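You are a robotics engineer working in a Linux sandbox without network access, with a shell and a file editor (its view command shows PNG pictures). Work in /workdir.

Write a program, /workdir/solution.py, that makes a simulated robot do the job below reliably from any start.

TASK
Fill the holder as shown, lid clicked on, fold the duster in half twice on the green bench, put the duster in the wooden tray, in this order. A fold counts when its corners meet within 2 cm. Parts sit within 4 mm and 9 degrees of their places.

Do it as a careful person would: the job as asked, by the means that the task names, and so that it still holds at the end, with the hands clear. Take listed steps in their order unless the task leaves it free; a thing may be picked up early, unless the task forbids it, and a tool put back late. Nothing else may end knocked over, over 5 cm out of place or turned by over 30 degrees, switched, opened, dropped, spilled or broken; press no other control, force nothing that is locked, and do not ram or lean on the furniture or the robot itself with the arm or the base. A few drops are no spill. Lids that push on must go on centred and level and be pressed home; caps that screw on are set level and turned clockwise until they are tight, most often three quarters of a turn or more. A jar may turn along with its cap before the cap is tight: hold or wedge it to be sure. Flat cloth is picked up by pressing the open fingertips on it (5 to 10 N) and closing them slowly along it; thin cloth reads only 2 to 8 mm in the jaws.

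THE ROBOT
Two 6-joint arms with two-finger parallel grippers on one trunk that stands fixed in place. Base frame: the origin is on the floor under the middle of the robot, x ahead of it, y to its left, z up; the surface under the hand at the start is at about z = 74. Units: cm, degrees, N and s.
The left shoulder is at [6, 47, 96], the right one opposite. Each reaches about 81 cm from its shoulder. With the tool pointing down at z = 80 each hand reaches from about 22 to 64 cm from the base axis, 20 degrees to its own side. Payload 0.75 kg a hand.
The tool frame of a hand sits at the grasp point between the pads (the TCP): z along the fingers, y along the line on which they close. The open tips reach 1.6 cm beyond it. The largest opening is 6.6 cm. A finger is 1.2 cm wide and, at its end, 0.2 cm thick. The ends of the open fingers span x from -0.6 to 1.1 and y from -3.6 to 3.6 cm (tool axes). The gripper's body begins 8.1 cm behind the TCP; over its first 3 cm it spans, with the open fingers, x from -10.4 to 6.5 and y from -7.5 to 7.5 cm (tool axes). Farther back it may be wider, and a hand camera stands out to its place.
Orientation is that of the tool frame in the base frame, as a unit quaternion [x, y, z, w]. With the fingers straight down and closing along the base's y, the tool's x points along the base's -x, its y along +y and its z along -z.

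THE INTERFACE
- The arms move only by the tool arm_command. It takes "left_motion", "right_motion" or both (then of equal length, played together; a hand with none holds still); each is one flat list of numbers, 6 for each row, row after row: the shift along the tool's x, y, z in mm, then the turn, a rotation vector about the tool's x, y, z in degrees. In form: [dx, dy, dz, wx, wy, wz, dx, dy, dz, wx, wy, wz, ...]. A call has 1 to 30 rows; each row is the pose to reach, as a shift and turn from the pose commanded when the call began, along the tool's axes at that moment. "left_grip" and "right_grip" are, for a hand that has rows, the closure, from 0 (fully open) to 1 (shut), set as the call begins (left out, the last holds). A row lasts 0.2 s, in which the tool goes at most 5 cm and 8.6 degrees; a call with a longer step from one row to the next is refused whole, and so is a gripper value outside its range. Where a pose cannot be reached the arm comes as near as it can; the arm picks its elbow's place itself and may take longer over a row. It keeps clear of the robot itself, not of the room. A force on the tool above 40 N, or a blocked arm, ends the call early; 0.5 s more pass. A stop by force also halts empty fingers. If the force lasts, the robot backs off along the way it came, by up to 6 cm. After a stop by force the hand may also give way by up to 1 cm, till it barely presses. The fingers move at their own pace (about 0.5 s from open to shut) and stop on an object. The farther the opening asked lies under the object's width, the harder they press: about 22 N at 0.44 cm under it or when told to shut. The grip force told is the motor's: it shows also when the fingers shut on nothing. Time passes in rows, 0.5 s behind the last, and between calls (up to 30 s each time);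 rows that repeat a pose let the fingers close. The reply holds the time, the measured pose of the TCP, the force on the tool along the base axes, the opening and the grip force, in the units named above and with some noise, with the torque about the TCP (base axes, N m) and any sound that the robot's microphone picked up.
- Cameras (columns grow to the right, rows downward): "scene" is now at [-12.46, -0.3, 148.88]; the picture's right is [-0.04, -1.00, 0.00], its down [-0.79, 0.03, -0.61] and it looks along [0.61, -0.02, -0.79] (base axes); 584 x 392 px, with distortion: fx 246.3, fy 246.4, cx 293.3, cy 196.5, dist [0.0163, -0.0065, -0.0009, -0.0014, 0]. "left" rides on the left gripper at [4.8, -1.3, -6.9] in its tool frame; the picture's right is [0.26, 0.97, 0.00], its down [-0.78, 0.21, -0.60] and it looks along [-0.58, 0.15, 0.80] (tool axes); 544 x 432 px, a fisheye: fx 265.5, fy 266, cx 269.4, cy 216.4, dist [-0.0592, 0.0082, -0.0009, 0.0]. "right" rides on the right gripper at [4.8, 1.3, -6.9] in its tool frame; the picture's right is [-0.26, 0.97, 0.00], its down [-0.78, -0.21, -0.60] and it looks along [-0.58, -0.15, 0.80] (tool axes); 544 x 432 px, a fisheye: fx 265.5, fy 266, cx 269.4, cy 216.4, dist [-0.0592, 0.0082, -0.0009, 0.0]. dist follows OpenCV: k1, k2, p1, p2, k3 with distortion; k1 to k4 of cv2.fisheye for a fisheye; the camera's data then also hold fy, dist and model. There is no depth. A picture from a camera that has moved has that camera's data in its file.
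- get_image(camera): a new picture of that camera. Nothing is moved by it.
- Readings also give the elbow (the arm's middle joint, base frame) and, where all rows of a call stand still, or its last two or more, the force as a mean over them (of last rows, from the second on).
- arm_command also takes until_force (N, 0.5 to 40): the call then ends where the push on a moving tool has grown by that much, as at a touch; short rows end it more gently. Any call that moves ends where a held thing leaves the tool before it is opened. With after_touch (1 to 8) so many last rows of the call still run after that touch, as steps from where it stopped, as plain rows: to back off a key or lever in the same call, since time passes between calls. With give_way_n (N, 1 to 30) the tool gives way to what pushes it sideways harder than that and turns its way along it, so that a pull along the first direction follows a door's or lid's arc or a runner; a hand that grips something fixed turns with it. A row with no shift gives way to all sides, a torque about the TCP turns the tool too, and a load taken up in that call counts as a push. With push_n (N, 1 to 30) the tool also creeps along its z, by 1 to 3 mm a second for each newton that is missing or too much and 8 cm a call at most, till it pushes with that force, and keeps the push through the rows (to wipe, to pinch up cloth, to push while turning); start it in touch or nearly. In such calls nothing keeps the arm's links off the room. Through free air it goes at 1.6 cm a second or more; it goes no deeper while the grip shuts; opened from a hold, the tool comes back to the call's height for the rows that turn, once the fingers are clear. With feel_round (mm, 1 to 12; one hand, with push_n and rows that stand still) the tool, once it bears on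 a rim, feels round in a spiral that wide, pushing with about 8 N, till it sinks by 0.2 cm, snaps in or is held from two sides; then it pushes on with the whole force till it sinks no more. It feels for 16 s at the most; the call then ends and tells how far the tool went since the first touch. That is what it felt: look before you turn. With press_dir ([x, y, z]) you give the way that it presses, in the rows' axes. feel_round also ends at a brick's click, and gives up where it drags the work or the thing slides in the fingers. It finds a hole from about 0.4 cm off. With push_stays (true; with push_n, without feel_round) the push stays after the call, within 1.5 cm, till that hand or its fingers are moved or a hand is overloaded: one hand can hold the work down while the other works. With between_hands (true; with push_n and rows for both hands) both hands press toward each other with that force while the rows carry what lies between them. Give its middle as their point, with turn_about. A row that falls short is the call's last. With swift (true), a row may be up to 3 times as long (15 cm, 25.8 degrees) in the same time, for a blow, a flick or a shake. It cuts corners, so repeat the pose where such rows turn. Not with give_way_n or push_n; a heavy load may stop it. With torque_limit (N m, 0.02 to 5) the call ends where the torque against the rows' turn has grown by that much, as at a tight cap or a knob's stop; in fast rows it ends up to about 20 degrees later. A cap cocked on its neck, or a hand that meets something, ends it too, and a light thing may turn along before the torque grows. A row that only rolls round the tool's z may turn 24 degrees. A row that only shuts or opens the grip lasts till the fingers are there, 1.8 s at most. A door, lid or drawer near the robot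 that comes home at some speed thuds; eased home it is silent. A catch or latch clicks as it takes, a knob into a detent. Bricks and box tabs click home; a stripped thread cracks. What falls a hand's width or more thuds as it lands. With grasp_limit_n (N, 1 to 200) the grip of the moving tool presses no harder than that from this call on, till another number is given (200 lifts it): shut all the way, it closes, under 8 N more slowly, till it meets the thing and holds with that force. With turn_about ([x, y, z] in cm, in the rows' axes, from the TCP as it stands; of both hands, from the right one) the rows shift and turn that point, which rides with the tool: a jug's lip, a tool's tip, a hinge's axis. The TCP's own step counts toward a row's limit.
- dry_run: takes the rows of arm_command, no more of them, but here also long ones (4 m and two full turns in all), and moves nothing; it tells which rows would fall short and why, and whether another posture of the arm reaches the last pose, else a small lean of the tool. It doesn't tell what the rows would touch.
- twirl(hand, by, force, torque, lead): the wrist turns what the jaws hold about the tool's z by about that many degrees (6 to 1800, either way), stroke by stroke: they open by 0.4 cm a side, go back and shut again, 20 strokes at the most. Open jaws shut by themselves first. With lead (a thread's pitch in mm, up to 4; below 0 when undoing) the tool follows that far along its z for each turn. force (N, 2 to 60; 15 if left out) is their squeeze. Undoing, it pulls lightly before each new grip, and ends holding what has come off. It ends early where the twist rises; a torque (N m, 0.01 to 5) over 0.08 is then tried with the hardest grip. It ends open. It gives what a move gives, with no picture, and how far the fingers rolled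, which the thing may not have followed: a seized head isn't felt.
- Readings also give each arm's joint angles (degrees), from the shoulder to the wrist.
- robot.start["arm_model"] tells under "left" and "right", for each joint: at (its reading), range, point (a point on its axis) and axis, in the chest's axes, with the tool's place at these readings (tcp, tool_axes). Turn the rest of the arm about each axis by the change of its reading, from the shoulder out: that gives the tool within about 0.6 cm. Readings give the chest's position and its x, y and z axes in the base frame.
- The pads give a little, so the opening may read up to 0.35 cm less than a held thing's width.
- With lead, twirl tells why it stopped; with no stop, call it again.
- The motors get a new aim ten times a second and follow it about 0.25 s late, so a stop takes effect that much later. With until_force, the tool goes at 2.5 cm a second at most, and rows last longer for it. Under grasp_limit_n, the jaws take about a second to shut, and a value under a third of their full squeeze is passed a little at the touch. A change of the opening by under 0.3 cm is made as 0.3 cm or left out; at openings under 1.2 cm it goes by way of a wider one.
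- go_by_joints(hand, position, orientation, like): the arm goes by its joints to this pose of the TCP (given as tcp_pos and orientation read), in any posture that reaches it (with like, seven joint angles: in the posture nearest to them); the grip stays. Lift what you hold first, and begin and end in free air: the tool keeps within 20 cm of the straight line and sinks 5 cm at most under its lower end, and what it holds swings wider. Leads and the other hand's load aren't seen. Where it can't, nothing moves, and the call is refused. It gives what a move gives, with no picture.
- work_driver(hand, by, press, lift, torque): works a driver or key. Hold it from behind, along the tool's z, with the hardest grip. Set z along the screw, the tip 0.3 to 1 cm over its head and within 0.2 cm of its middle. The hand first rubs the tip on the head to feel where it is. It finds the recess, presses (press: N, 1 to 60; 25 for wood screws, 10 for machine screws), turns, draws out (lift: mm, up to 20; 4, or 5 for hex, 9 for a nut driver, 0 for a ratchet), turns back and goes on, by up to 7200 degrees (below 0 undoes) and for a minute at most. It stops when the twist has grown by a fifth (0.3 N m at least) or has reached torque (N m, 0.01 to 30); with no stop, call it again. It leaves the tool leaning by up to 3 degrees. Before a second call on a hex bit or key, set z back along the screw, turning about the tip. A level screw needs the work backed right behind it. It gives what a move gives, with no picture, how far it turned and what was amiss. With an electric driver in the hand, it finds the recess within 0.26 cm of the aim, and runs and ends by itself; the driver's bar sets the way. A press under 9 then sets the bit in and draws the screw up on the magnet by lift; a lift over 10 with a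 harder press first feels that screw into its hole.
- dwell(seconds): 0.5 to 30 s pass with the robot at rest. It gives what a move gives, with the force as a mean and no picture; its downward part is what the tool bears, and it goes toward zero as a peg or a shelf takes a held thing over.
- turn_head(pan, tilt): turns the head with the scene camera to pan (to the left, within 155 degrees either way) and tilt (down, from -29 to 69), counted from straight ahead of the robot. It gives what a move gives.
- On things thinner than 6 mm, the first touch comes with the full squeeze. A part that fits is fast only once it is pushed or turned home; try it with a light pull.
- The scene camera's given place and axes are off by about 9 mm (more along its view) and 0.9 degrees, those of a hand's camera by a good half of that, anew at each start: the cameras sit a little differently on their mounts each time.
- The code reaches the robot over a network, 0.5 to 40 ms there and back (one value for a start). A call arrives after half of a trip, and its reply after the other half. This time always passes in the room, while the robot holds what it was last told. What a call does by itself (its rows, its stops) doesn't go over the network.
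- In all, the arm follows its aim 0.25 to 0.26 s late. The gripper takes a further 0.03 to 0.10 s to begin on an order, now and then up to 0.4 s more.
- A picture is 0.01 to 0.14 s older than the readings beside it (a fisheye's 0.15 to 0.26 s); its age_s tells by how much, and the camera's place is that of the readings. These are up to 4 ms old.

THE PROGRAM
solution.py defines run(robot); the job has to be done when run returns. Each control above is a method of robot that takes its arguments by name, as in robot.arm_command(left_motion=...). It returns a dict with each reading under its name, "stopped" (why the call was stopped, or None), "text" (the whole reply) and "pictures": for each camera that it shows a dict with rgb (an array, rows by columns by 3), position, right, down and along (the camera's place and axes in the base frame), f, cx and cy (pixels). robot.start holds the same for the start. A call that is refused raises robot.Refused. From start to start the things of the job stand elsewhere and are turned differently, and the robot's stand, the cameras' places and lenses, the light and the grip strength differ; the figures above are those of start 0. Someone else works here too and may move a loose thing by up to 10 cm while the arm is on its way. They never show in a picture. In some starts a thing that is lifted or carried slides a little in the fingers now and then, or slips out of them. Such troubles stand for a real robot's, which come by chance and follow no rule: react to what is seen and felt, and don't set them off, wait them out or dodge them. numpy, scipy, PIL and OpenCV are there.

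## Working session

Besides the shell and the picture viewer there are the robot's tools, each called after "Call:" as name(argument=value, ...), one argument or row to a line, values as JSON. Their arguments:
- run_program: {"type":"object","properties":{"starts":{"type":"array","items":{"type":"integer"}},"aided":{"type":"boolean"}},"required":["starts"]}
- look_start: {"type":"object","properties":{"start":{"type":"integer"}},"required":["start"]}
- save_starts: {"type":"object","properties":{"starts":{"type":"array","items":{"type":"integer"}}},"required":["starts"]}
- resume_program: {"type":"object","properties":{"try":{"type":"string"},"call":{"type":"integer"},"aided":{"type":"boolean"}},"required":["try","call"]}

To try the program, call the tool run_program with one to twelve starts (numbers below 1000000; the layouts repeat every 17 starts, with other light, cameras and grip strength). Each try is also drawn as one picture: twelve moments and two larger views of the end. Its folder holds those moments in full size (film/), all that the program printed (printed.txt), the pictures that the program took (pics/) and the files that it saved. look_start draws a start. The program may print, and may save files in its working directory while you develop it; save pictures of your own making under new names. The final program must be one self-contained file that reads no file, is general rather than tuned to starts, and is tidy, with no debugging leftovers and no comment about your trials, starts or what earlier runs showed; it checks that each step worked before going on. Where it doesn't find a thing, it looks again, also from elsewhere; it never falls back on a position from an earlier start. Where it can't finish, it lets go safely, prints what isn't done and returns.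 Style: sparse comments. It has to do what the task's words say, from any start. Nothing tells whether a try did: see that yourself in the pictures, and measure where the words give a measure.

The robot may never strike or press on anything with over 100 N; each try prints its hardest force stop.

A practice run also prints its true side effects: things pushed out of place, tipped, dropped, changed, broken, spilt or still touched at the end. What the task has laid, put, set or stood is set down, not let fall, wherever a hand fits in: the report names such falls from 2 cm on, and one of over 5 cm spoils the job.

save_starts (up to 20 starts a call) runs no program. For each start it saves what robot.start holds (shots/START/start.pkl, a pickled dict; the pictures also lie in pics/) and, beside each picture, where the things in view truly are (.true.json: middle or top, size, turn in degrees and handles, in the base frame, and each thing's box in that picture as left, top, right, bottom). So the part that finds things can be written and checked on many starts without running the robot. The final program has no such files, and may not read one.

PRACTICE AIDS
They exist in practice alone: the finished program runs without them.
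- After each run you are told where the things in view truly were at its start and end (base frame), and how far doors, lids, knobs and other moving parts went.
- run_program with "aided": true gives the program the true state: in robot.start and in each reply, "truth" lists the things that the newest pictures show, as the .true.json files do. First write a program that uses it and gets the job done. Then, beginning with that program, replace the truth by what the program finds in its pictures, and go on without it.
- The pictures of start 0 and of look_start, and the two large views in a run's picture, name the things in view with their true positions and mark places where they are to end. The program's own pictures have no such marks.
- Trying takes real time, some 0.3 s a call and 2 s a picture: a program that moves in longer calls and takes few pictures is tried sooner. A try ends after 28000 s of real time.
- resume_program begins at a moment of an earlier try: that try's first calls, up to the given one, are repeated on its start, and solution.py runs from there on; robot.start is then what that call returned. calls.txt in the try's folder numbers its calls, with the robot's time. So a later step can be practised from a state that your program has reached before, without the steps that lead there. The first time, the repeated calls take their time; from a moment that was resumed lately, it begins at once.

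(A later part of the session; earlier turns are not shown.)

View /workdir/pics/a.png

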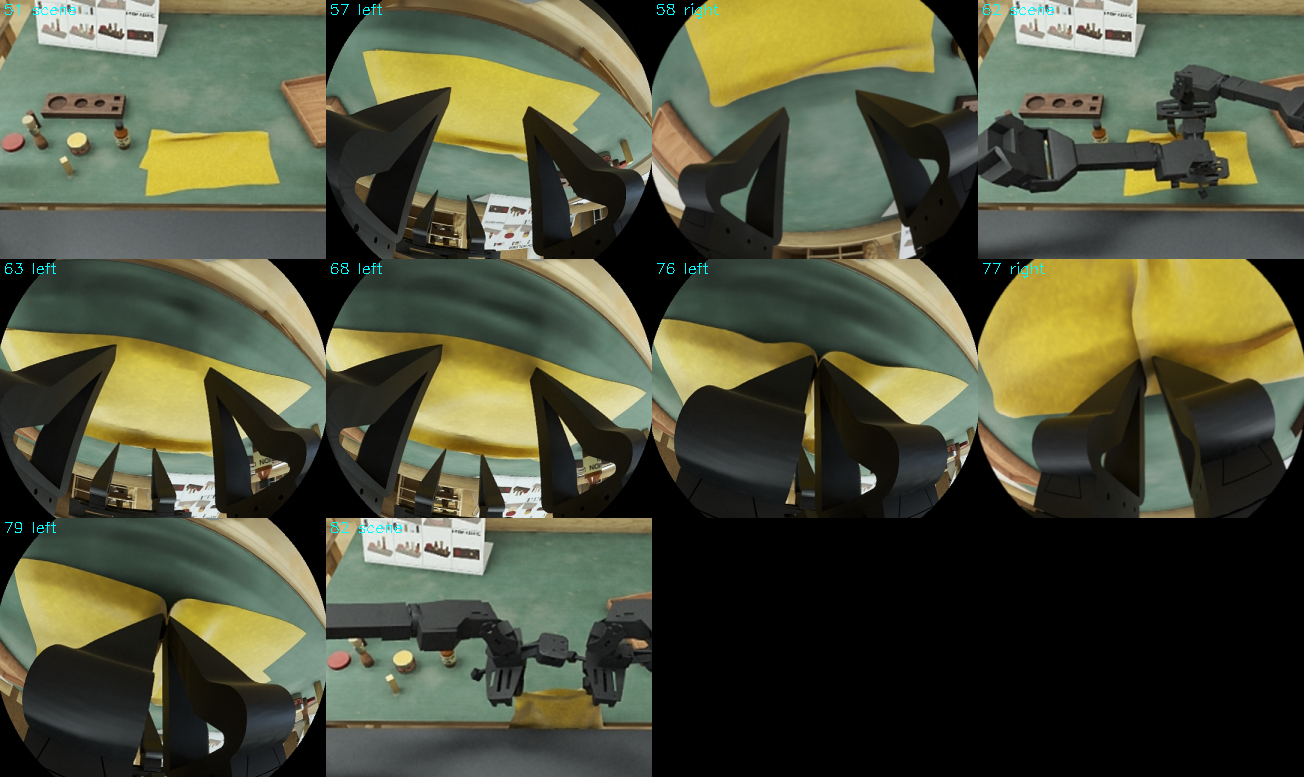

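```bash
cd /workdir && wc -l src/*.py | tail -40 && cat src/fold.py
```

```text
    40 src/t_cloth1.py
    33 src/t_drop.py
    24 src/t_fast.py
    16 src/t_fill.py
    17 src/t_fold.py
    17 src/t_hand.py
    24 src/t_model.py
    22 src/t_mot.py
    20 src/t_res.py
    62 src/tow_t.py
     7 src/v1.py
     7 src/v2.py
     5 src/v3.py
   555 src/vision.py
   524 src/vision_126.py
    12 src/x.py
     4 src/x1.py
    15 src/x10.py
    10 src/x11.py
    15 src/x12.py
    23 src/x13.py
    20 src/x14.py
    26 src/x15.py
    28 src/x16.py
    23 src/x2.py
    28 src/x3.py
    33 src/x4.py
     3 src/x5.py
     3 src/x6.py
    22 src/x7.py
    27 src/x8.py
    16 src/x9.py
    29 src/x_.py
    21 src/y1.py
    43 src/y2.py
    36 src/y3.py
    24 src/y4.py
     8 src/y5.py
    28 src/y6.py
 10304 total


SIDE = 34.3
PINCH = 4.5
INSET = 2.35
SKEW = 0.7
LOOKOUT = Pose(-10.5 * UP)
SLANTS = (0, -6, 5, 10, -10, 18, -18, 25, -25, 32, -32, 38, -38, 44, -44)
NEAREST = 21.5
SCOOP, BITE, LOW = 4.5, 2.2, 0.15
TILT = 28
HIGH = 7
V = dict(far=2.35, lean=15, past=0.9, ls=0.15, rs=0.3, heel=0.38, hb=0.05, tol=0.13, wide=5.5, t1=30)


def crease_between(left, right):
    """The frame of a fold line: midway between the spots, its y toward the left hand's."""
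    return standing(*(left + right)[:2] / 2, heading(left - right) - 90)


def pinch_spots(edges, first=3.0, second=3.0):
    a, b = (edge.mean(0) for edge in edges)
    return np.array([a + first * unit(b - a), b + second * unit(a - b)])


def extents(corners):
    """The outline's length ahead and across."""
    sides = np.linalg.norm(corners - np.roll(corners, 1, 0), axis=1)
    return sides[::2].mean(), sides[1::2].mean()


class Folder:
    """Folds by pinching the fold line at both ends, lifting till the halves hang together and laying them down."""

    def __init__(self, cell):
        self.cell, self.rig = cell, cell.rig
        self.left, self.right = self.arms = cell.rig.arms
        self.hand, self.fist = hand_points(PINCH), hand_points(0.5)
        self.brink = self.view = self.outline = None
        self.overreaches = 0

    # ------------------------------------------------------------ planning

    def is_free(self, frame, xs, ys):
        """Whether this rectangle lies on the bench, clear of what stands there."""
        spots = frame(lattice(xs, ys, [0.0], 1.0))
        bench = sample(self.view.likeness("green yellow straw"), self.view.project(spots))
        near = spots[:, 0] < spots[:, 0].min() + 4
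        return (bench[near] > 0.3).mean() > 0.97 and self.cell.clearance([Pose(1.5 * UP)], spots) > 0.8

    def workable(self, arm, tools, frames, *without):
        """Those of the tool poses, given in the frames, that the arm can keep through all of them."""
        body = self.hand[self.hand[:, 2] < -6]
        for tool in tools:
            poses = [frames[0] @ tool @ LOOKOUT] + [frame @ tool for frame in frames]
            hands = [self.hand] * 2 + [self.fist] * (len(poses) - 3) + [self.hand]
            if min(pose(body)[:, 2].min() for pose in poses) > BENCH + 1.3 and arm.spans(poses) and arm.keeps_to(poses) and \
                    all(self.cell.clearance([pose], hand, *without) > 1.3 for pose, hand in zip(poses, hands)):
                yield tool

    def has_gap(self):
        """Whether the duster can hang between the robot and the bench."""
        return self.brink - 1.5 > NEAREST

    def stations(self, crease, landing):
        """The frames that the fold line passes from the bench up and round, and those on its way down."""
        drop = SIDE / 2 - 2
        # The hem is drawn over the bench's edge, or else swept along the bench, so that all layers lie flat.
        x, z = (self.brink - 2.5, drop - 5) if self.has_gap() else (NEAREST, drop + 0.8)
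        start, end = np.array([x - landing.p[0], 0, z]), np.array([drop - 2, 0, 4.0])
        down = [landing @ Pose(start + (end - start) * (t, 0, t ** 1.8)) for t in np.linspace(0, 1, 5)]
        over = down[0].at_height(BENCH + drop + 2.8)
        top = crease.shifted(4 * unit((over.p - crease.p) * (1, 1, 0))).at_height(over.p[2])
        return [crease, crease.shifted(6 * UP)] + [top.toward(over, share) for share in np.linspace(0, 1, 5)], down

    def plan_hands(self, spots, frames, layered=False):
        """Tool poses at two spots that keep the hands within reach and clear of each other through the frames."""
        axes = [[downward(side * yaw, lean) for lean in SLANTS for side in (1, -1)] for yaw in (-90, 90)]
        if layered:
            axes[0] = [downward(-90, lean) for lean in (V['lean'], 20, 25)]
        options = [self.workable(arm, [fingertips(spot, R) for R in choices], frames)
                   for arm, spot, choices in zip(self.arms, frames[0].inverse()(spots), axes)]
        firsts = [next(choices, None) for choices in options]
        if not all(firsts):
            return None
        options = [[first, *itertools.islice(choices, 8)] for first, choices in zip(firsts, options)]
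        for ranks in sorted(itertools.product(*(range(len(choices)) for choices in options)), key=lambda r: (layered * r[0], sum(r))):
            pair = [choices[rank] for choices, rank in zip(options, ranks)]
            clouds = [[(tool @ back)(self.hand) for tool in pair] for back in (Pose(), LOOKOUT)]
            if all(cKDTree(a).query(b, distance_upper_bound=3.0)[0].min() > 1.9 for a, b in clouds):
                return {arm: frames[0] @ tool for arm, tool in zip(self.arms, pair)}

    def plan_fold(self, spots, landing, layered=False):
        return self.plan_hands(spots, sum(self.stations(crease_between(*spots), landing), []), layered)

    def plan_second(self, near, far):
        """The landing and the hands for a strip with these long edges."""
        spots, quarter = pinch_spots([near, far], 1.2, INSET), SIDE / 4
        if self.plan_hands(spots, [crease_between(*spots)], True):
            for landing in (standing(x, y) for x in max(29.8, self.brink + 1.9) + np.arange(0, 6, 1.5) for y in (-8, -10.5, -5, -13, -2)):
                if self.is_free(landing, (-1, 2 * quarter + 1), (-quarter - 1, quarter + 1)):
                    hands = self.plan_fold(spots, landing, True)
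                    if hands and self.plan_tow(landing @ Pose((quarter + 0.3) * AHEAD), quarter, [TILT]):
                        return landing, hands

    def landings(self):
        """Places for the first fold that leave the second one within reach."""
        half = SIDE / 2
        places = sorted(itertools.product(np.arange(28.6, 38, 0.75), np.arange(-11.5, 2, 0.75)), key=lambda p: np.hypot(p[0] - 30.9, p[1] + 5.5))
        for spare, landing in itertools.product((1.0, 0.5, 0.0), [standing(*place) for place in places]):
            # The strip never lands quite where it is meant to.
            slips = spare * np.array([[1, 1, 0], [-0.5, 0, 0]])
            if self.is_free(landing, (-0.8 - spare, half + 1), np.array([-1, 1]) * (half - 0.5 + spare)) and \
                    all(self.plan_second(*(landing([[dx, half, 0], [dx, -half, 0]]) + slip for dx in (0.5, half))) for slip in slips):
                yield landing

    def shifts(self, corners):
        """The moves by which the duster could be drawn over the bench, the shortest first."""
        if not self.overreaches:
            yield 0 * AHEAD
        for shift in (turn([0, 0, way]) @ AHEAD * far for far in (3, 6, 9, 12) for way in (180, 155, 205, 135, 225, 90, -90, 0)):
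            moved = corners + shift
            border = np.linspace(moved, np.roll(moved, 1, 0), 20).reshape(-1, 3)
            if self.cell.clearance([Pose(3 * UP)], border) > 0.5 and self.is_free(standing(*moved[:2].mean(0)[:2]), (1, 3), (-5, 5)):
                yield shift

    def plan_first(self, corners):
        """How far the duster must be drawn in first, the landing and the hands."""
        landings = list(itertools.islice(self.landings(), 2))
        for shift, landing in itertools.product(self.shifts(corners), landings):
            hands = self.plan_fold(pinch_spots([corners[[0, 3]], corners[[1, 2]]]) + shift, landing)
            if hands:
                return shift, landing, hands
        raise Trouble("the duster lies where the hands can't fold it")

    def tow_paths(self, packet, spot):
        """Ways into the tray for a packet that is drawn by this spot and follows like a trailer."""
        tray, t = self.cell.tray, np.linspace(0, 1, 25)[:, None]
        axle = Pose(-0.16 * (SIDE / 2) ** 2 / spot[0] * AHEAD)
        start = packet @ axle
        goals = [tray.pose @ standing(0, 0, yaw, 0) @ standing(V['past'], -1.0, 5, 0) @ axle for yaw in range(0, 360, 90)]
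        course = tray.pose.p - packet.p if np.linalg.norm(tray.pose.p - packet.p) > 12 else start.R[:, 0]
        for goal in sorted(goals, key=lambda goal: -goal.R[:, 0] @ course)[:2]:
            bend = min(8.0, 0.3 * np.linalg.norm(goal.p - start.p))
            knots = np.array([start.p, start.p + bend * start.R[:, 0], goal.p - bend * goal.R[:, 0], goal.p])
            curve = np.hstack([(1 - t) ** 3, 3 * t * (1 - t) ** 2, 3 * t * t * (1 - t), t ** 3]) @ knots
            ways = np.hstack([(1 - t) ** 2, 2 * t * (1 - t), t * t]) @ np.diff(knots, axis=0)
            frames = [standing(*p[:2], heading(way)) @ axle.inverse() @ Pose(spot) for p, way in zip(curve, ways)]
            outside = np.minimum.accumulate([tray.depth_outside(tray.pose.inverse()(frame.p + 1.5 * UP)) for frame in frames])
            rises = np.minimum(np.interp(outside, [1, 8], [HIGH, 1.2]), np.interp(np.linalg.norm(curve - goal.p, axis=1), [0, 7], [1.5, HIGH]))
            yield [frame.shifted(rise * UP) for frame, rise in zip(frames, rises)]

    def plan_tow(self, packet, front, tilts=(TILT, 20)):
        """The tool's poses to look from, to grip the last fold line at and to draw the packet into the tray."""
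        tray, spot = self.cell.tray, np.array([front - BITE, -0.3, 0])
        for tilt, path, lean in itertools.product(tilts, self.tow_paths(packet, spot), (0, 10, 18, 25, 31, 36)):
            tipped = packet @ Pose(spot, turn([0, tilt, 0]))
            wide = tipped.shifted(LOW * UP + SCOOP / 2 * tipped.R[:, 0] * (1, 1, -1))
            # The hand leans to reach the packet and rights itself on the way.
            righted = [frame @ Pose(R=turn([min(1, i / 8) * min(0, 14 - lean), 0, 0])) for i, frame in enumerate(path)]
            frames = [packet @ Pose(spot), wide.shifted(3 * UP), wide, tipped] + righted
            for tool in self.workable(self.right, [fingertips(0, downward(90, lean))], frames, tray):
                poses = [frame @ tool for frame in frames]
                points = tray.pose.inverse()(np.concatenate([pose(hand_points(2.4)) for pose in poses]))
                if (np.abs(np.abs(points[points[:, 2] < tray.height + 0.6, :2]).max(1) - tray.half[0] + 0.35) > 1.0).all():
                    return poses[0] @ LOOKOUT, poses[3], poses[4:]

    # ------------------------------------------------------------ seeing

    def survey(self, pan=0):
        self.rig.call("turn_head", pan=pan, tilt=52)
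        self.view = self.cell.look()
        self.brink = self.brink or bench_edge(self.view)
        self.cell.review_tray(self.view)
        self.outline = Outline(self.view, self.cell.clutter())
        SNAP(self, "outline area %.0f ext %.1f %.1f" % (self.outline.area, *extents(self.outline.corners)), ())
        return self.outline

    def check_unmoved(self):
        if not Outline(self.cell.look(), self.cell.clutter()).lies_within(self.outline):
            raise Setback("the duster no longer lies where it lay")

    def find_rim(self, view, edge, inward, depth, length):
        """The frame on an edge midway between the borders on both sides, which lie length apart at that depth."""
        outline, across = Outline(view, self.cell.clutter(), self.outline, brink=self.brink), np.cross(UP, inward)
        ends = [outline.crossing(edge.mean(0) + depth * inward, way) for way in (across, -across)]
        middles = [end - way * length / 2 for end, way in zip(ends, (across, -across)) if end is not None]
        excess = (middles[0] - middles[1]) @ across if len(middles) == 2 else 0
        if abs(excess) > 1.5:
            middles, excess = [min(middles, key=lambda middle: abs((middle - edge.mean(0)) @ across))], 0
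        rim = outline.crossing(np.mean(middles, 0), -inward, 2.5) if middles else None
        if rim is None or np.linalg.norm(rim - edge.mean(0)) > 3.5:
            raise Setback("the duster's edge is not where it should be")
        # The known length tells how far the camera really is from the bench.
        rim = view.pose.p + (rim - view.pose.p) * length / (length + excess)
        print("  rim", rim, "ends", len(middles), excess)
        return standing(*rim[:2], heading(inward), rim[2])

    def aim_at_layers(self, view, rim, tool, reach):
        """The tool with its heel on the lower layer, which juts out, and its toe on the upper one."""
        lower, upper = layer_edges(view, rim, (-PINCH / 2, PINCH / 2), reach)
        print("  band", lower, upper - lower)
        for less in (0, 3, 6, 9, 12):
            R = turn(less * rim.R[:, 1]) @ tool.R
            depths = np.maximum(upper - V['heel'] - V['hb'], lower + 0.3)
            R = turn([0, 0, np.clip(np.degrees((depths[0] - depths[1]) / PINCH), -4, 4)]) @ R
            aim = Pose(rim(depths.mean() * AHEAD) - R @ HEEL, R)
            # The robot keeps off its own body by what its motors read.
            if off_trunk(self.left.forward(self.left.joint_path([aim])[0])(self.hand)) > 1.0:
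                print("  less", less) if less else None
                return aim
        raise Setback("the duster lies too near to the robot")

    def is_lifted(self, rim):
        """Whether the left hand's camera sees the bare bench under that part of the edge."""
        view = self.cell.look(self.left)
        tones = sample(view.tones, view.project(rim(lattice((0.4, 0.9), (-0.6, 0.6), [0.1], 0.15))))
        print("  lifted", (tones @ YELLOWNESS > 0.15).mean(), np.median(tones, 0))
        return (tones @ YELLOWNESS > 0.15).mean() < 0.7

    # ------------------------------------------------------------ handling

    def bear(self, arm, tool, force=7.0):
        """Sets both fingertips on the cloth evenly and presses with the shoulder and elbow, which keeps them level."""
        rig = self.rig
        rig.go(arm, tool.shifted(1.2 * UP), within=0.2)
        if arm.pose.gap(tool)[0] > 2.5:
            raise Setback(f"the {arm.side} hand can't get to the duster")
        goal, trim, extra = tool.shifted(0.2 * UP), np.zeros(6), 1.0
        for attempt in range(7):
            q = arm.joint_path([goal])[0]
            pose, axes, points = arm.chain(q)
            lever = -np.cross(axes, pose.p - points)[:, 2]
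            slack = DEAD_BAND * np.clip(lever / 8, -1, 1)
            lifted = arm.joint_path([goal.shifted(0.3 * UP)], q)[0] - slack
            load = extra * (lever * force / STIFFNESS + slack)
            rig.aim(arm, [lifted + trim] * (2 if attempt else 0) + [q + share * load + trim for share in (0.5, 0.8, 1, 1, 1)])
            tilt = np.degrees(np.arcsin(arm.pose.R[2, 1]))
            if 0.6 * force < arm.force[2] < 1.6 * force and abs(tilt) < 0.22:
                break
            goal = goal.at_height(arm.pose.p[2])
            extra += 0.2 * (int(arm.force[2] < 0.6 * force) - int(arm.force[2] > 1.6 * force))
            gain = np.cross(axes, tool.R[:, 1])[:, 2] * (0, 0, 0, 1, 1, 0)
            trim -= 0.8 * tilt * gain / (gain @ gain)
        print('   bear', attempt, arm.pose.p - tool.p, 'tilt', tilt, 'F', arm.force)

    def bear_on_layers(self, tool, short):
        """Bears on both layers with the left hand, its heel that far short of the upper one's edge."""
        arm = self.left
        for attempt in range(4):
            self.bear(arm, tool)
            heel = standing(*arm.pose(HEEL)[:2], heading(-arm.pose.R[:, 0]), arm.pose(HEEL)[2] - 0.1)
            lower, upper = np.array(layer_edges(self.cell.look(arm), heel @ Pose(-AHEAD), (-2, 2), 2.0)) - 1
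            miss = upper.mean() - short
            print("  heel", lower, upper, heel.p[2] - BENCH)
            if attempt == 3 or abs(miss) < V['tol'] + 0.03 * attempt or abs(miss) > 0.8 or lower.max() - miss > -0.3:
                return tool
            tool = tool.shifted(miss * heel.R[:, 0])

    def hover(self, tools):
        """Brings the hands over the duster, the right one from its own side."""
        self.rig.grip(self.arms, PINCH)
        self.cell.travel(self.left, tools[self.left], floor=84)
        self.cell.travel(self.right, tools[self.right].shifted(-10 * LEFT), floor=84)
        self.rig.go(self.right, tools[self.right])

    def withdraw(self):
        for arm in self.arms:
            for shift in (8 * UP, 5 * UP + 3 * unit(arm.shoulder - arm.pose.p)):
                if arm.pose.p[2] < BENCH + 9:
                    with suppress(NoWay):
                        self.rig.go(arm, arm.pose.shifted(shift), step=1.5)
        with suppress(NoWay):
            self.rig.together({arm: [arm.pose.shifted(2 * UP + 7 * unit(arm.shoulder * LEFT))] for arm in self.arms})
        self.cell.park(*self.arms)

    def draw(self, corners, shift):
        """Slides the duster by pressing both hands on it behind its near edge."""
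        inward, across = unit(corners[3] - corners[0]), unit(corners[0] - corners[1])
        shift = shift + unit(shift)
        for depth in (5, 7, 9, 11):
            spots = corners[:2].mean(0) + depth * inward + np.outer((10, -10), across)
            frame = crease_between(*spots)
            hands = self.plan_hands(spots, [frame, frame.shifted(shift), frame.shifted(shift + 10 * UP), frame.shifted(8 * UP)])
            if hands:
                self.hover({arm: tool.shifted(8 * UP) for arm, tool in hands.items()})
                self.rig.together({arm: [tool.shifted(1.5 * UP)] for arm, tool in hands.items()})
                self.check_unmoved()
                for arm, tool in hands.items():
                    self.bear(arm, tool, 5.0)
                self.rig.together({arm: [arm.pose.shifted(shift * share - 0.4 * UP) for share in (0.1, 1)] for arm in self.arms},
                                  step=0.7, pressing=True)
                return
        raise Trouble("the duster can't be drawn within reach")

    def trailing(self, arm, frame, tool, tilt):
        """The tool in that frame, its fingers trailing by as much of tilt as the arm allows."""
        for angle in np.linspace(tilt, 0, 11):
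            pose = frame @ Pose(R=turn([0, angle, 0])) @ tool
            if not angle or arm.spans([pose]) and arm.posture(pose) is not None and self.cell.clearance([pose], self.hand) > 1.3:
                return pose

    def carry(self, hands, frames, tilts=None):
        tilts = np.zeros((len(frames), 2)) if tilts is None else tilts
        goals = {arm: [self.trailing(arm, frame, hands[arm], tilt) for frame, tilt in zip(frames, column)]
                 for arm, column in zip(self.arms, np.transpose(tilts))}
        reply = self.rig.together(goals)
        return not reply["stopped"] and all(arm.pose.gap(goals[arm][-1])[0] < 2 and arm.width > 0.08 for arm in self.arms)

    def pinch(self, edges, hands, layered):
        """Pinches the fold line at both ends and lifts it a little; gives its frame and the tools in that frame."""
        rig = self.rig
        self.hover({arm: tool @ LOOKOUT for arm, tool in hands.items()})
        inward = unit(edges[1].mean(0) - edges[0].mean(0))
        views = [self.cell.look(arm) for arm in self.arms]
        rims = [self.find_rim(*row) for row in zip(views, edges, (inward, -inward), (2.0, 6.5) if layered else (2.5, 2.5), (SIDE + SKEW * layered, SIDE))]
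        tools = {arm: fingertips(rim(INSET * AHEAD), hands[arm].R) for arm, rim in zip(self.arms, rims)}
        if layered:
            rims[0] = rims[0] @ Pose(V['ls'] * LEFT)
            tools[self.left] = self.aim_at_layers(views[0], rims[0], hands[self.left], 4.0)
            tools[self.right] = fingertips(rims[1]((V['far'], -V['rs'], 0)), hands[self.right].R)
            rig.grip(self.left, V['wide'])
            rig.go(self.left, tools[self.left].shifted(8 * UP))
        rig.together({arm: [tool @ Pose(-2.5 * UP)] for arm, tool in tools.items()})
        self.check_unmoved()
        if layered:
            tools[self.left] = self.aim_at_layers(self.cell.look(self.left), rims[0], hands[self.left], 3.0)
        failed = self.arms
        for attempt in range(3):
            for arm in failed:
                if layered and arm is self.left:
                    tools[arm] = self.bear_on_layers(tools[arm], V['heel'] - 0.08 * attempt)
                else:
                    tools[arm] = tools[arm].shifted(rims[self.arms.index(arm)].R[:, 0] * (0, -0.3, 0.7)[attempt])
                    self.bear(arm, tools[arm], 7 + attempt)
            rig.grip(failed, 0, grasp_limit_n=30)
            SNAP(self, "pinched", ("left", "right") if layered else ())
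            crease = crease_between(*(tool(FINGERTIP) for tool in tools.values()))
            hands = {arm: crease.inverse() @ tool for arm, tool in tools.items()}
            failed = [arm for arm in self.arms if arm.width < 0.08]
            if not failed:
                self.carry(hands, [crease.shifted(3 * UP)])
                failed = [arm for arm in self.arms if not 0.08 < arm.width < 0.6 or layered and arm is self.left and not self.is_lifted(rims[0])]
            if not failed:
                return crease, hands
            print("  AGAIN", [arm.side for arm in failed], self.left.width, self.right.width)
            # Opening the fingers on the bench spreads the ridge out again.
            rig.together({arm: [tool.shifted(-0.3 * UP)] for arm, tool in tools.items()}, step=0.8, pressing=True)
            for arm in self.arms if attempt == 2 else failed:
                rig.grip(arm, V['wide'] if layered and arm is self.left else PINCH)
        raise Setback("the duster is not in both hands")

    def fold(self, edges, landing, hands, layered):
        crease, hands = self.pinch(edges, hands, layered)
        up, down = self.stations(crease, landing)
        tilts = np.outer([0.3, 0.7, 1, 1, 1], (V['t1'], V['t1']))
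        if layered:
            # Trailing fingers bend the layers less, so that the upper ones don't run long.
            tilts = np.outer([0.3, 0.7, 1, 1, 1], (25, 15)) if self.has_gap() else np.linspace((45, 45), (25, 15), len(down))
        try:
            held = self.carry(hands, up[1:])
            SNAP(self, "hanging", ())
            # The pauses let the hem stop swinging.
            for frame, tilt in zip(down, tilts):
                held &= self.carry(hands, [frame], [tilt])
        finally:
            if max(arm.pose.p[2] for arm in self.arms) > BENCH + 9:
                self.carry(hands, down[-1:])
            self.rig.grip(self.arms, 3.3)
        self.carry(hands, [down[-1] @ Pose((1, 0, 4))])
        if not held:
            raise Setback("the duster has slipped from a hand")

    def fold_first(self, corners):
        shift, landing, hands = self.plan_first(corners)
        print("plan", shift, landing.p, DESC(hands))
        if shift.any():
            self.draw(corners, shift)
        else:
            self.fold([corners[[0, 3]], corners[[1, 2]]], landing, hands, False)

    def fold_second(self, corners):
        for shift in self.shifts(corners):
            plan = self.plan_second(corners[:2] + shift, corners[2:] + shift)
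            if plan:
                print("plan", shift, plan[0].p, DESC(plan[1]))
                return self.draw(corners, shift) if shift.any() else self.fold([corners[:2], corners[2:]], *plan, True)
        raise Trouble("the folded duster lies where the hands can't fold it again")

    def scoop(self, tool):
        """Slides one finger in under the fold while the other comes straight down, so that no layer is dragged."""
        rig, arm = self.rig, self.right
        across = tool.R[:, 1] * (1, 1, -1) * -np.sign(tool.R[2, 1])
        grips = {width: tool.shifted(LOW * UP + width / 2 * across) for width in np.linspace(SCOOP, 1.4, 5)}
        rig.go(arm, grips[SCOOP].shifted(3 * UP))
        self.check_unmoved()
        rig.go(arm, grips.pop(SCOOP), step=1.0, within=0.15)
        for width, grip in grips.items():
            rig.go(arm, grip, right_grip=1 - width / OPEN)
        rig.grip(arm, 0, grasp_limit_n=30)

    def tow(self, packet):
        """Grips the packet by its last fold line, which is ahead in its frame, and draws it into the tray."""
        cell, rig, arm = self.cell, self.rig, self.right
        plan = self.plan_tow(packet, SIDE / 4)
        if not plan:
            raise Trouble("the folded duster lies where the hand can't draw it into the tray")
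        rig.grip(arm, SCOOP)
        cell.travel(arm, plan[0], floor=82)
        rim = Outline(cell.look(arm), cell.clutter(), self.outline, packet.p[2] + 1.0).crossing(packet.at_height(BENCH)(4.5 * AHEAD), packet.R[:, 0])
        if rim is None:
            raise Setback("the duster's fold line is not to be seen")
        lookout, grip, path = self.plan_tow(packet, packet.inverse()(rim)[0]) or plan
        print("tow", packet.p, packet.inverse()(rim)[0], DESC({arm: lookout}), np.degrees(np.arcsin(grip.R[2, 1])))
        cell.travel(arm, lookout, floor=82)
        self.scoop(grip)
        SNAP(self, "gripped", ("right",))
        try:
            if arm.width < 0.08 or rig.go(arm, *path, step=2.0)["stopped"]:
                raise Setback("the folded duster is not in the hand")
            SNAP(self, "towed", ("right",))
        finally:
            rig.grip(arm, 2.4)

    # ------------------------------------------------------------ the steps

    def count_folds(self, outline):
        """How often the duster is folded, going by its outline."""
        shares = np.array(extents(outline.corners)) / SIDE
        for folds, shape in enumerate(((1, 1), (0.5, 1), (0.5, 0.5))):
            if np.abs(shares / shape - 1).max() < 0.2 and outline.area > 0.8 * np.prod(shares * SIDE):
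                return folds
        raise Trouble("the duster lies rumpled")

    def fold_twice(self):
        self.survey()
        for _ in range(10):
            folds = self.count_folds(self.outline)
            if folds == 2:
                return
            try:
                self.fold_second(self.outline.box()) if folds else self.fold_first(self.outline.corners)
                self.overreaches = 0
            except NoWay as setback:
                print("  SETBACK", setback)
                self.overreaches += 1
            except Setback as setback:
                print("  SETBACK", setback)
            self.withdraw()
            self.survey()
        raise Trouble("the duster can't be picked up")

    def stow(self):
        tray, yaw = self.cell.tray, 0.0
        for _ in range(4):
            corners = self.outline.corners
            inside = np.abs(tray.pose.inverse()(corners)[:, :2]).max()
            print("inside", inside, turn([0, 0, -yaw])[:2] @ (corners.mean(0) - tray.pose.p), wrap(heading(corners[3] + corners[2] - corners[0] - corners[1]) - heading(tray.pose.R[:, 0]), 90))
            if inside < tray.half[0] - 0.3:
                return
            sides = corners[[3, 2]] - corners[[0, 1]]
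            yaw += wrap(heading(sides.sum(0) + np.cross(corners[0] + corners[3] - corners[1] - corners[2], UP)) - yaw, 90)
            try:
                self.tow(standing(*corners.mean(0)[:2], yaw))
                yaw = heading(self.right.pose.R[:, 1] * -1)
            except Setback as setback:
                print("  SETBACK", setback)
            self.withdraw()
            self.survey(-25)
        raise Trouble("the duster does not lie inside the tray")
```

```bash
cd /workdir && cat src/main.py && cat fin.py && cat mk.sh mf.sh && cat src/dev.py
```

```text
# ---------------------------------------------------------------- the job

# Where a hand looks from: x, y and z from the landmark, yaw and lean.
RIGHT_AT_TRAY = [(-4, 0, 26, 0, -10), (-4, 10, 22, -40, 0), (-4, -10, 22, 40, 0), (0, 4, 20, -90, 0), (-16, 0, 16, 0, 15), (-4, 18, 16, -80, 20)]
RIGHT_AT_HOLDER = [(-8, -24, 16, 80, 25), (-16, -20, 18, 50, 25)]
LEFT_AT_HOLDER = OVERVIEW + [(-2, -4, 17, 80, 0), (-4, 4, 17, -60, 0)]
LEFT_AT_TRAY = [(-8, 30, 18, -80, 25)]


def prepare(cell):
    rig = cell.rig
    cell.take_stock()
    cell.calibrate(rig.right, (cell.tray, RIGHT_AT_TRAY), (cell.holder, RIGHT_AT_HOLDER))
    cell.park(rig.right)
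    return cell.calibrate(rig.left, (cell.holder, LEFT_AT_HOLDER), (cell.tray, LEFT_AT_TRAY))[:len(LEFT_AT_HOLDER)]


def work(cell, steps):
    """Does the job and strikes each step off the list."""
    Filler(cell).fill(prepare(cell))
    steps.pop(0)
    cell.park(cell.rig.left)
    folder = Folder(cell)
    folder.fold_twice()
    steps.pop(0)
    folder.stow()
    steps.pop(0)


def give_up(cell):
    """Lowers what a hand still holds till it touches, lets go and draws the hands back."""
    rig = cell.rig
    for arm in rig.arms:
        with suppress(Trouble):
            if arm.squeeze > 5 and arm.width > 0.08:
                rig.go(arm, arm.pose.at_height(BENCH + TIP), step=0.5, until_force=6)
            rig.grip(arm, OPEN)
            cell.park(arm)


def run(robot):
    cell = Cell(robot)
    steps = ["filling the holder", "folding the duster", "putting the duster in the tray"]
    try:
        work(cell, steps)
    except (Trouble, ValueError) as trouble:
        print(f"Not done: {', '.join(steps)} ({trouble}).")
        give_up(cell)
import re, sys
src = ''.join(open('/workdir/src/%s.py' % n).read() for n in 'core vision survey cell fill cloth fold main'.split())
out = []
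for l in src.split('\n'):
    s = l.strip()
    if s.startswith(('print(', 'SNAP(')) and 'Not done' not in s:
        if out[-1].strip().startswith('except') and 'SETBACK", setback)' in s: out[-1] = out[-1].replace(' as setback', ''); out.append(l[:len(l) - len(l.lstrip())] + 'pass')
        continue
    out.append(l)
src = '\n'.join(out)
m = re.search(r'^V = (dict\(.*\))\n', src, re.M)
if m:
    V = eval(m.group(1)); src = src.replace(m.group(0), '')
    src = re.sub(r"V\['(\w+)'\]", lambda k: repr(V[k.group(1)]), src)
open('/workdir/solution.py', 'w').write(src)
assert not re.search(r'SNAP|DEV\(|DESC|robot\.n\b|V\.get', src)
compile(src, 'solution.py', 'exec')
print(len(src.split('\n')), 'lines')
cd /workdir/src; cat core.py vision.py survey.py cell.py fill.py cloth.py fold.py main.py dev.py $1.py > ../solution.py; cd ..; python -c "import solution"
cd /workdir; (cat src/t_fast.py; [ -n "$2" ] && cat src/$2.py; echo "VARIANTS = $1") > src/t_.py; sh mk.sh t_


# ---- development only
import pickle, time
STATE = ''
np.set_printoptions(precision=2, suppress=True, linewidth=200)


class Spy:
    def __init__(self, robot):
        self._r = robot; self.start = robot.start; self.Refused = robot.Refused
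        self.state = None; self.log = []; self.truth = {}; self.n = 0; self.note(robot.start)

    def note(self, r):
        for t in r.get("truth") or []:
            self.truth[t["name"] + ("_top" if "top" in t else "")] = t

    def __getattr__(self, name):
        def f(**kw):
            r = getattr(self._r, name)(**kw); self.n += 1
            self.note(r)
            self.log.append((name, kw, {k: v for k, v in r.items() if k != "text"}))
            extra = {k: v for k, v in r.items() if v is not None and not k.startswith(("stops so far", "stopped in", "left_", "right_", "chest", "head", "left j", "right j")) and k not in ("t", "text", "truth", "pictures", "taken")}
            if extra: print("   #%d" % self.n, str(extra).replace("the force on the tool changed by as much as was asked", "touch").split("; the commanded")[0].replace("{'stopped': ", ""), extra.get("heard", ""))
            return r
        return f

    def save(self):
        pickle.dump(dict(start=self.start, log=self.log, state=self.state), open("log.pkl", "wb"))


import builtins
def print(*a, **k):
    with open("debug.txt", "a") as f: builtins.print(*[round(float(x), 2) if isinstance(x, (float, np.floating)) else x for x in a], file=f)
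    if a and str(a[0]).startswith(("TROUBLE", "Not done", "Done")): builtins.print(*a)


NAMES = {'tin': 'polish tin', 'lid': 'red lid', 'bottle': 'lemon oil bottle', 'brush': 'round wax brush', 'pale stick': 'pale filler stick', 'dark stick': 'dark filler stick'}


def DEV(f, part):
    T = f.cell.robot.truth
    if NAMES[part.name] not in T or "green bench_top" not in T: return "#%d" % f.cell.robot.n
    t = T[NAMES[part.name]]; b = T["green bench_top"]["top"]
    x, y, _ = Holder.sockets.get(part.name, Holder.sockets["tin"])
    return "#%d true %s tilt %s" % (f.cell.robot.n, np.array(t["centre"]) - [b[0] - 10 + x, b[1] + 34 + y, 74 + part.height / 2], t.get("tilt"))


def dump_state(cell, name="state.pkl"):
    P = lambda p: None if p is None else (p.p, p.R)
    r = cell.rig.call("dwell", seconds=0.5)
    pickle.dump(dict(start=cell.robot.state["start"] if cell.robot.state else cell.robot.start, t=r["t"], key=r["left_tcp_pos"] + r["right_tcp_pos"], n=cell.robot.n, x=cell.survey.x,
                     arms=[(a.offsets, P(a.eye), a.lag) for a in cell.rig.arms],
                     bodies=[P(b.pose) for b in (cell.holder, cell.tray, cell.leaflet, *cell.parts)]), open(name, "wb"))
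    print("state", name, cell.robot.n)


def load_state(spy, S=None):
    import glob
    now = spy.start
    if S is None and STATE: S = pickle.load(open("/workdir/states/%s.pkl" % STATE, "rb"))
    if S is None:
        all = [pickle.load(open(f, "rb")) for f in glob.glob("/workdir/states/*.pkl")]
        S = min(all, key=lambda S: abs(S["t"] - now["t"]) + np.abs(np.array(S["key"]) - (now["left_tcp_pos"] + now["right_tcp_pos"])).sum())
    spy.start = S["start"]; spy.state = S
    cell = Cell(spy)
    cell.survey = Survey(cell.rig.arms); cell.survey.x = S["x"]
    for a, (o, e, lag) in zip(cell.rig.arms, S["arms"]):
        a.offsets, a.eye, a.lag = o, Pose(*e), lag
        a.read(now)
    for b, p in zip((cell.holder, cell.tray, cell.leaflet, *cell.parts), S["bodies"]):
        b.pose = p and Pose(*p)
    spy.start = now
    return cell


def SNAP(f, tag, cams):
    spy = f.cell.robot
    if "duster" not in spy.truth: return print(spy.n, tag, 'w', f.left.width, f.right.width)
    if not tag.startswith("outline"):
        for c in cams or ("scene",): spy.get_image(camera=c)
    d = spy.truth["duster"]; C = np.array(d["own_corners"]); D = np.linalg.norm(C[:, None] - C, axis=2); Q = C - C[3]
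    S = lambda v: ' '.join('%.1f' % a for a in v).replace('-0.0', '0').replace('0.0', '0')
    w = ('w', f.left.width, f.right.width) if tag[:3] in 'pin han gri' else ()
    if D.max() > 20:
        return print(spy.n, tag, 'c3', S(C[3][:2]), 'c0', S(Q[0, :2]), 'c1-2', S((C[1] - C[2])[:2]), 'c2', S(Q[2, :2]), *w)
    if tag != 'hanging': Q = Q @ turn([0, 0, 0 if C[3, 1] > -8 and tag[0] != '(' else heading(C.mean(0) - d['centre']) - 135])
    print(spy.n, tag, 'c3', S(C[3][:2]), 'x', S(Q[:3, 0]), 'y', S(Q[:3, 1]), *(('z', S(Q[:3, 2])) if np.abs(Q[:, 2]).max() > 0.45 else ()), 'ALL %.1f' % D.max(), *w)


def DESC(hands):
    return [(round(heading(-t.R[:, 0])), round(np.degrees(np.arcsin(-t.R[2, 0])))) for t in hands.values()]
```

```bash
cd /workdir && cat ld.py && cat t90.py && cat src/t_fast.py && python ld.py 145 2>&1 | tail -40; ls runs | tail -15
```

```text
import sys,glob,re,numpy as np
for a in sys.argv[1:]:
  rows=[]
  for d in sorted(glob.glob('/workdir/runs/%s_*'%a),key=lambda d:int(d.split('start')[1])):
    T=open(d+'/debug.txt').read().split('\n'); num=lambda l:[float(x) for x in re.findall(r'-?\d+\.?\d*',l)]
    v=re.sub(r"[{}' ]",'',T[0][2:]) if T[0].startswith('V') else ''
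    heel=' '.join('%.2f'%np.mean(num(l)[2:4]) for l in T if ' heel' in l)
    res=[re.sub(r'.* c3 \S+ \S+ ','',l).replace('ALL ','=') for l in T if 'outline' in l and 'ALL' in l]
    v+=' '+''.join(re.sub(r'.*\] \[|[ \]]','',l) for l in T[3:] if l.startswith('plan') and not re.search(r'\(-[89]\d',l))[-14:]
    bad=[l.strip()[:70] for l in T if 'SETBACK' in l or 'TROUBLE' in l]
    print(d.split('start')[1].ljust(3),v,'h',heel,'|',' | '.join(res),*bad[:3])
import sys,glob,re,numpy as np
num=lambda l:[float(x) for x in re.findall(r'-?\d+\.?\d*',l)]
rows=[]
for a in sys.argv[1:]:
  for d in sorted(glob.glob('/workdir/runs/%s_*'%a),key=lambda d:int(d.split('start')[1])):
    try: T=open(d+'/debug.txt').read().split('\n')
    except: continue
    f1=[l for l in T if 'outline' in l and 'c1-2' in l and abs(num(l.split('c0')[1])[0])<8]
    band=[l for l in T if ' band' in l]; hang=[l for l in T if 'hanging' in l and 'ALL' in l]; res=[l for l in T if 'outline' in l and 'ALL' in l]
    pin=[l for l in T if 'pinched' in l and 'c1-2' in l and abs(num(l.split('c0')[1])[0])<8]
    heel=[l for l in T if ' heel' in l]
    if not(f1 and band and hang and res): continue
    f=num(f1[0].split('c0')[1].replace('c1-2','').replace('c2','')); p=num(pin[-1].split('c0')[1].replace('c1-2','').replace('c2',''))
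    h=hang[-1].split(' x ')[1]; r=res[0].split(' x ')[1]
    print(d[-11:].replace('_start','_').lstrip('s/').ljust(7),'f1 %4.1f %4.1f | %4.1f %4.1f'%(f[0],f[2],f[1],f[3]),'band %.1f'%np.mean(num(band[-1])[2:]),'heel %.2f/%d'%(np.mean(num(heel[-1])[2:4]),len(heel)),'pin %4.1f %4.1f %4.1f %4.1f L %.1f w %.2f %.2f'%(p[0],p[2],p[1],p[3],-p[5],p[6],p[7]),'| H',h.split('ALL')[0],'|',r)


def run(robot):
    import glob
    spy = Spy(robot); t0 = time.time()
    try:
        key = lambda s: np.r_[s["left_tcp_pos"], s["right_tcp_pos"], s["pictures"]["scene"]["position"], s["pictures"]["scene"]["f"]]
        all = {int(f.split('/')[-1][:-4]): pickle.load(open(f, "rb")) for f in glob.glob("/workdir/cal/*.pkl")}
        n = min(all, key=lambda n: np.abs(key(all[n]["start"]) - key(robot.start)).sum())
        S = all[n]; S["bodies"][3:] = [None] * 6
        cell = load_state(spy, S)
        for arm in cell.rig.arms: arm.lag = np.zeros(6)
        for starts, v in VARIANTS:
            if n in starts: V.update(v); print("V", v)
        cell.park(*cell.rig.arms)
        f = Folder(cell)
        f.fold_twice()
        if V.get('stow', 1): f.stow()
    except Trouble as e:
        print("TROUBLE", e)
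    finally:
        print('time', time.time() - t0)
        robot.turn_head(pan=150, tilt=-20)
        spy.save()
0   D:2.0,w:6.4 (-1,20),(-1,0) h 0.30 | x 0.6 0.1 -0.3 y 0.9 1.1 1.2 =1.2 | x 1.7 0.9 0.7 y 0.4 1.6 1.8 z 0 1.3 0.7 =2.2
3   D:2.0,w:6.4 (1,15),(1,0) h 0.50 | x 0.2 -0.2 -0.9 y 0.8 0.5 -0.1 =1.4 | x 0 0 -0.5 y 0.9 1.0 1.0 z -0.7 1.0 0.6 =1.7
4   D:2.0,w:6.4 (0,20),(0,0) h 0.25 | x 0.1 -0.8 -1.1 y 1.1 -3.2 -2.4 =4.4 | x 1.0 0.8 0.9 y 1.7 -1.1 -0.4 z -0.1 0.5 0.6 =2.9
8   D:2.0,w:4.0,run:1.5 (0,15),(0,0) h 0.30 | x 0.3 0 -0.2 y 1.0 0.7 1.4 =1.4 | x 0.4 -0.9 -0.9 y 0.9 3.9 5.0 =5.1
9   D:2.0,w:4.0,run:1.5 (4,15),(4,0) h -0.70 |  TROUBLE the duster lies rumpled
12  D:2.0,w:4.0,run:1.5 (1,15),(1,0) h 0.45 | x 1.2 -0.1 -0.7 y 1.3 0 -0.3 =2.5 | x 1.6 -1.3 -1.4 y 1.0 3.5 3.6 =4.0
34  D:1.4,w:5.0,h:9 (0,15),(0,0) h 0.45 | x 0.3 0.1 -0.2 y 1.3 -0.9 0 =2.2 | x 0.4 -0.5 -0.3 y 1.2 -1.3 0 z 1.1 0 0.2 =2.9
38  D:1.4,w:5.0,h:9 (0,20),(0,0) h 0.55 0.15 0.45 | x 0.1 -0.2 -0.1 y 0.4 -1.4 0.3 =1.8 | x -1.4 0 0 y -0.5 -0.2 1.4 z -0.7 1.3 0.6 =2.7
42  D:1.4,w:5.0,h:9 (1,15),(1,0) h 0.55 0.30 | x 0.5 0 -0.2 y 1.2 -0.6 -0.1 =1.9 | x 0.6 -0.1 0.1 y 1.4 -0.6 -0.4 z 0.9 1.0 1.2 =2.1
141_start42
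141_start8
141_start9
142_start36
143_start0
144_start42
145_start0
145_start12
145_start3
145_start34
145_start38
145_start4
145_start42
145_start8
145_start9
```

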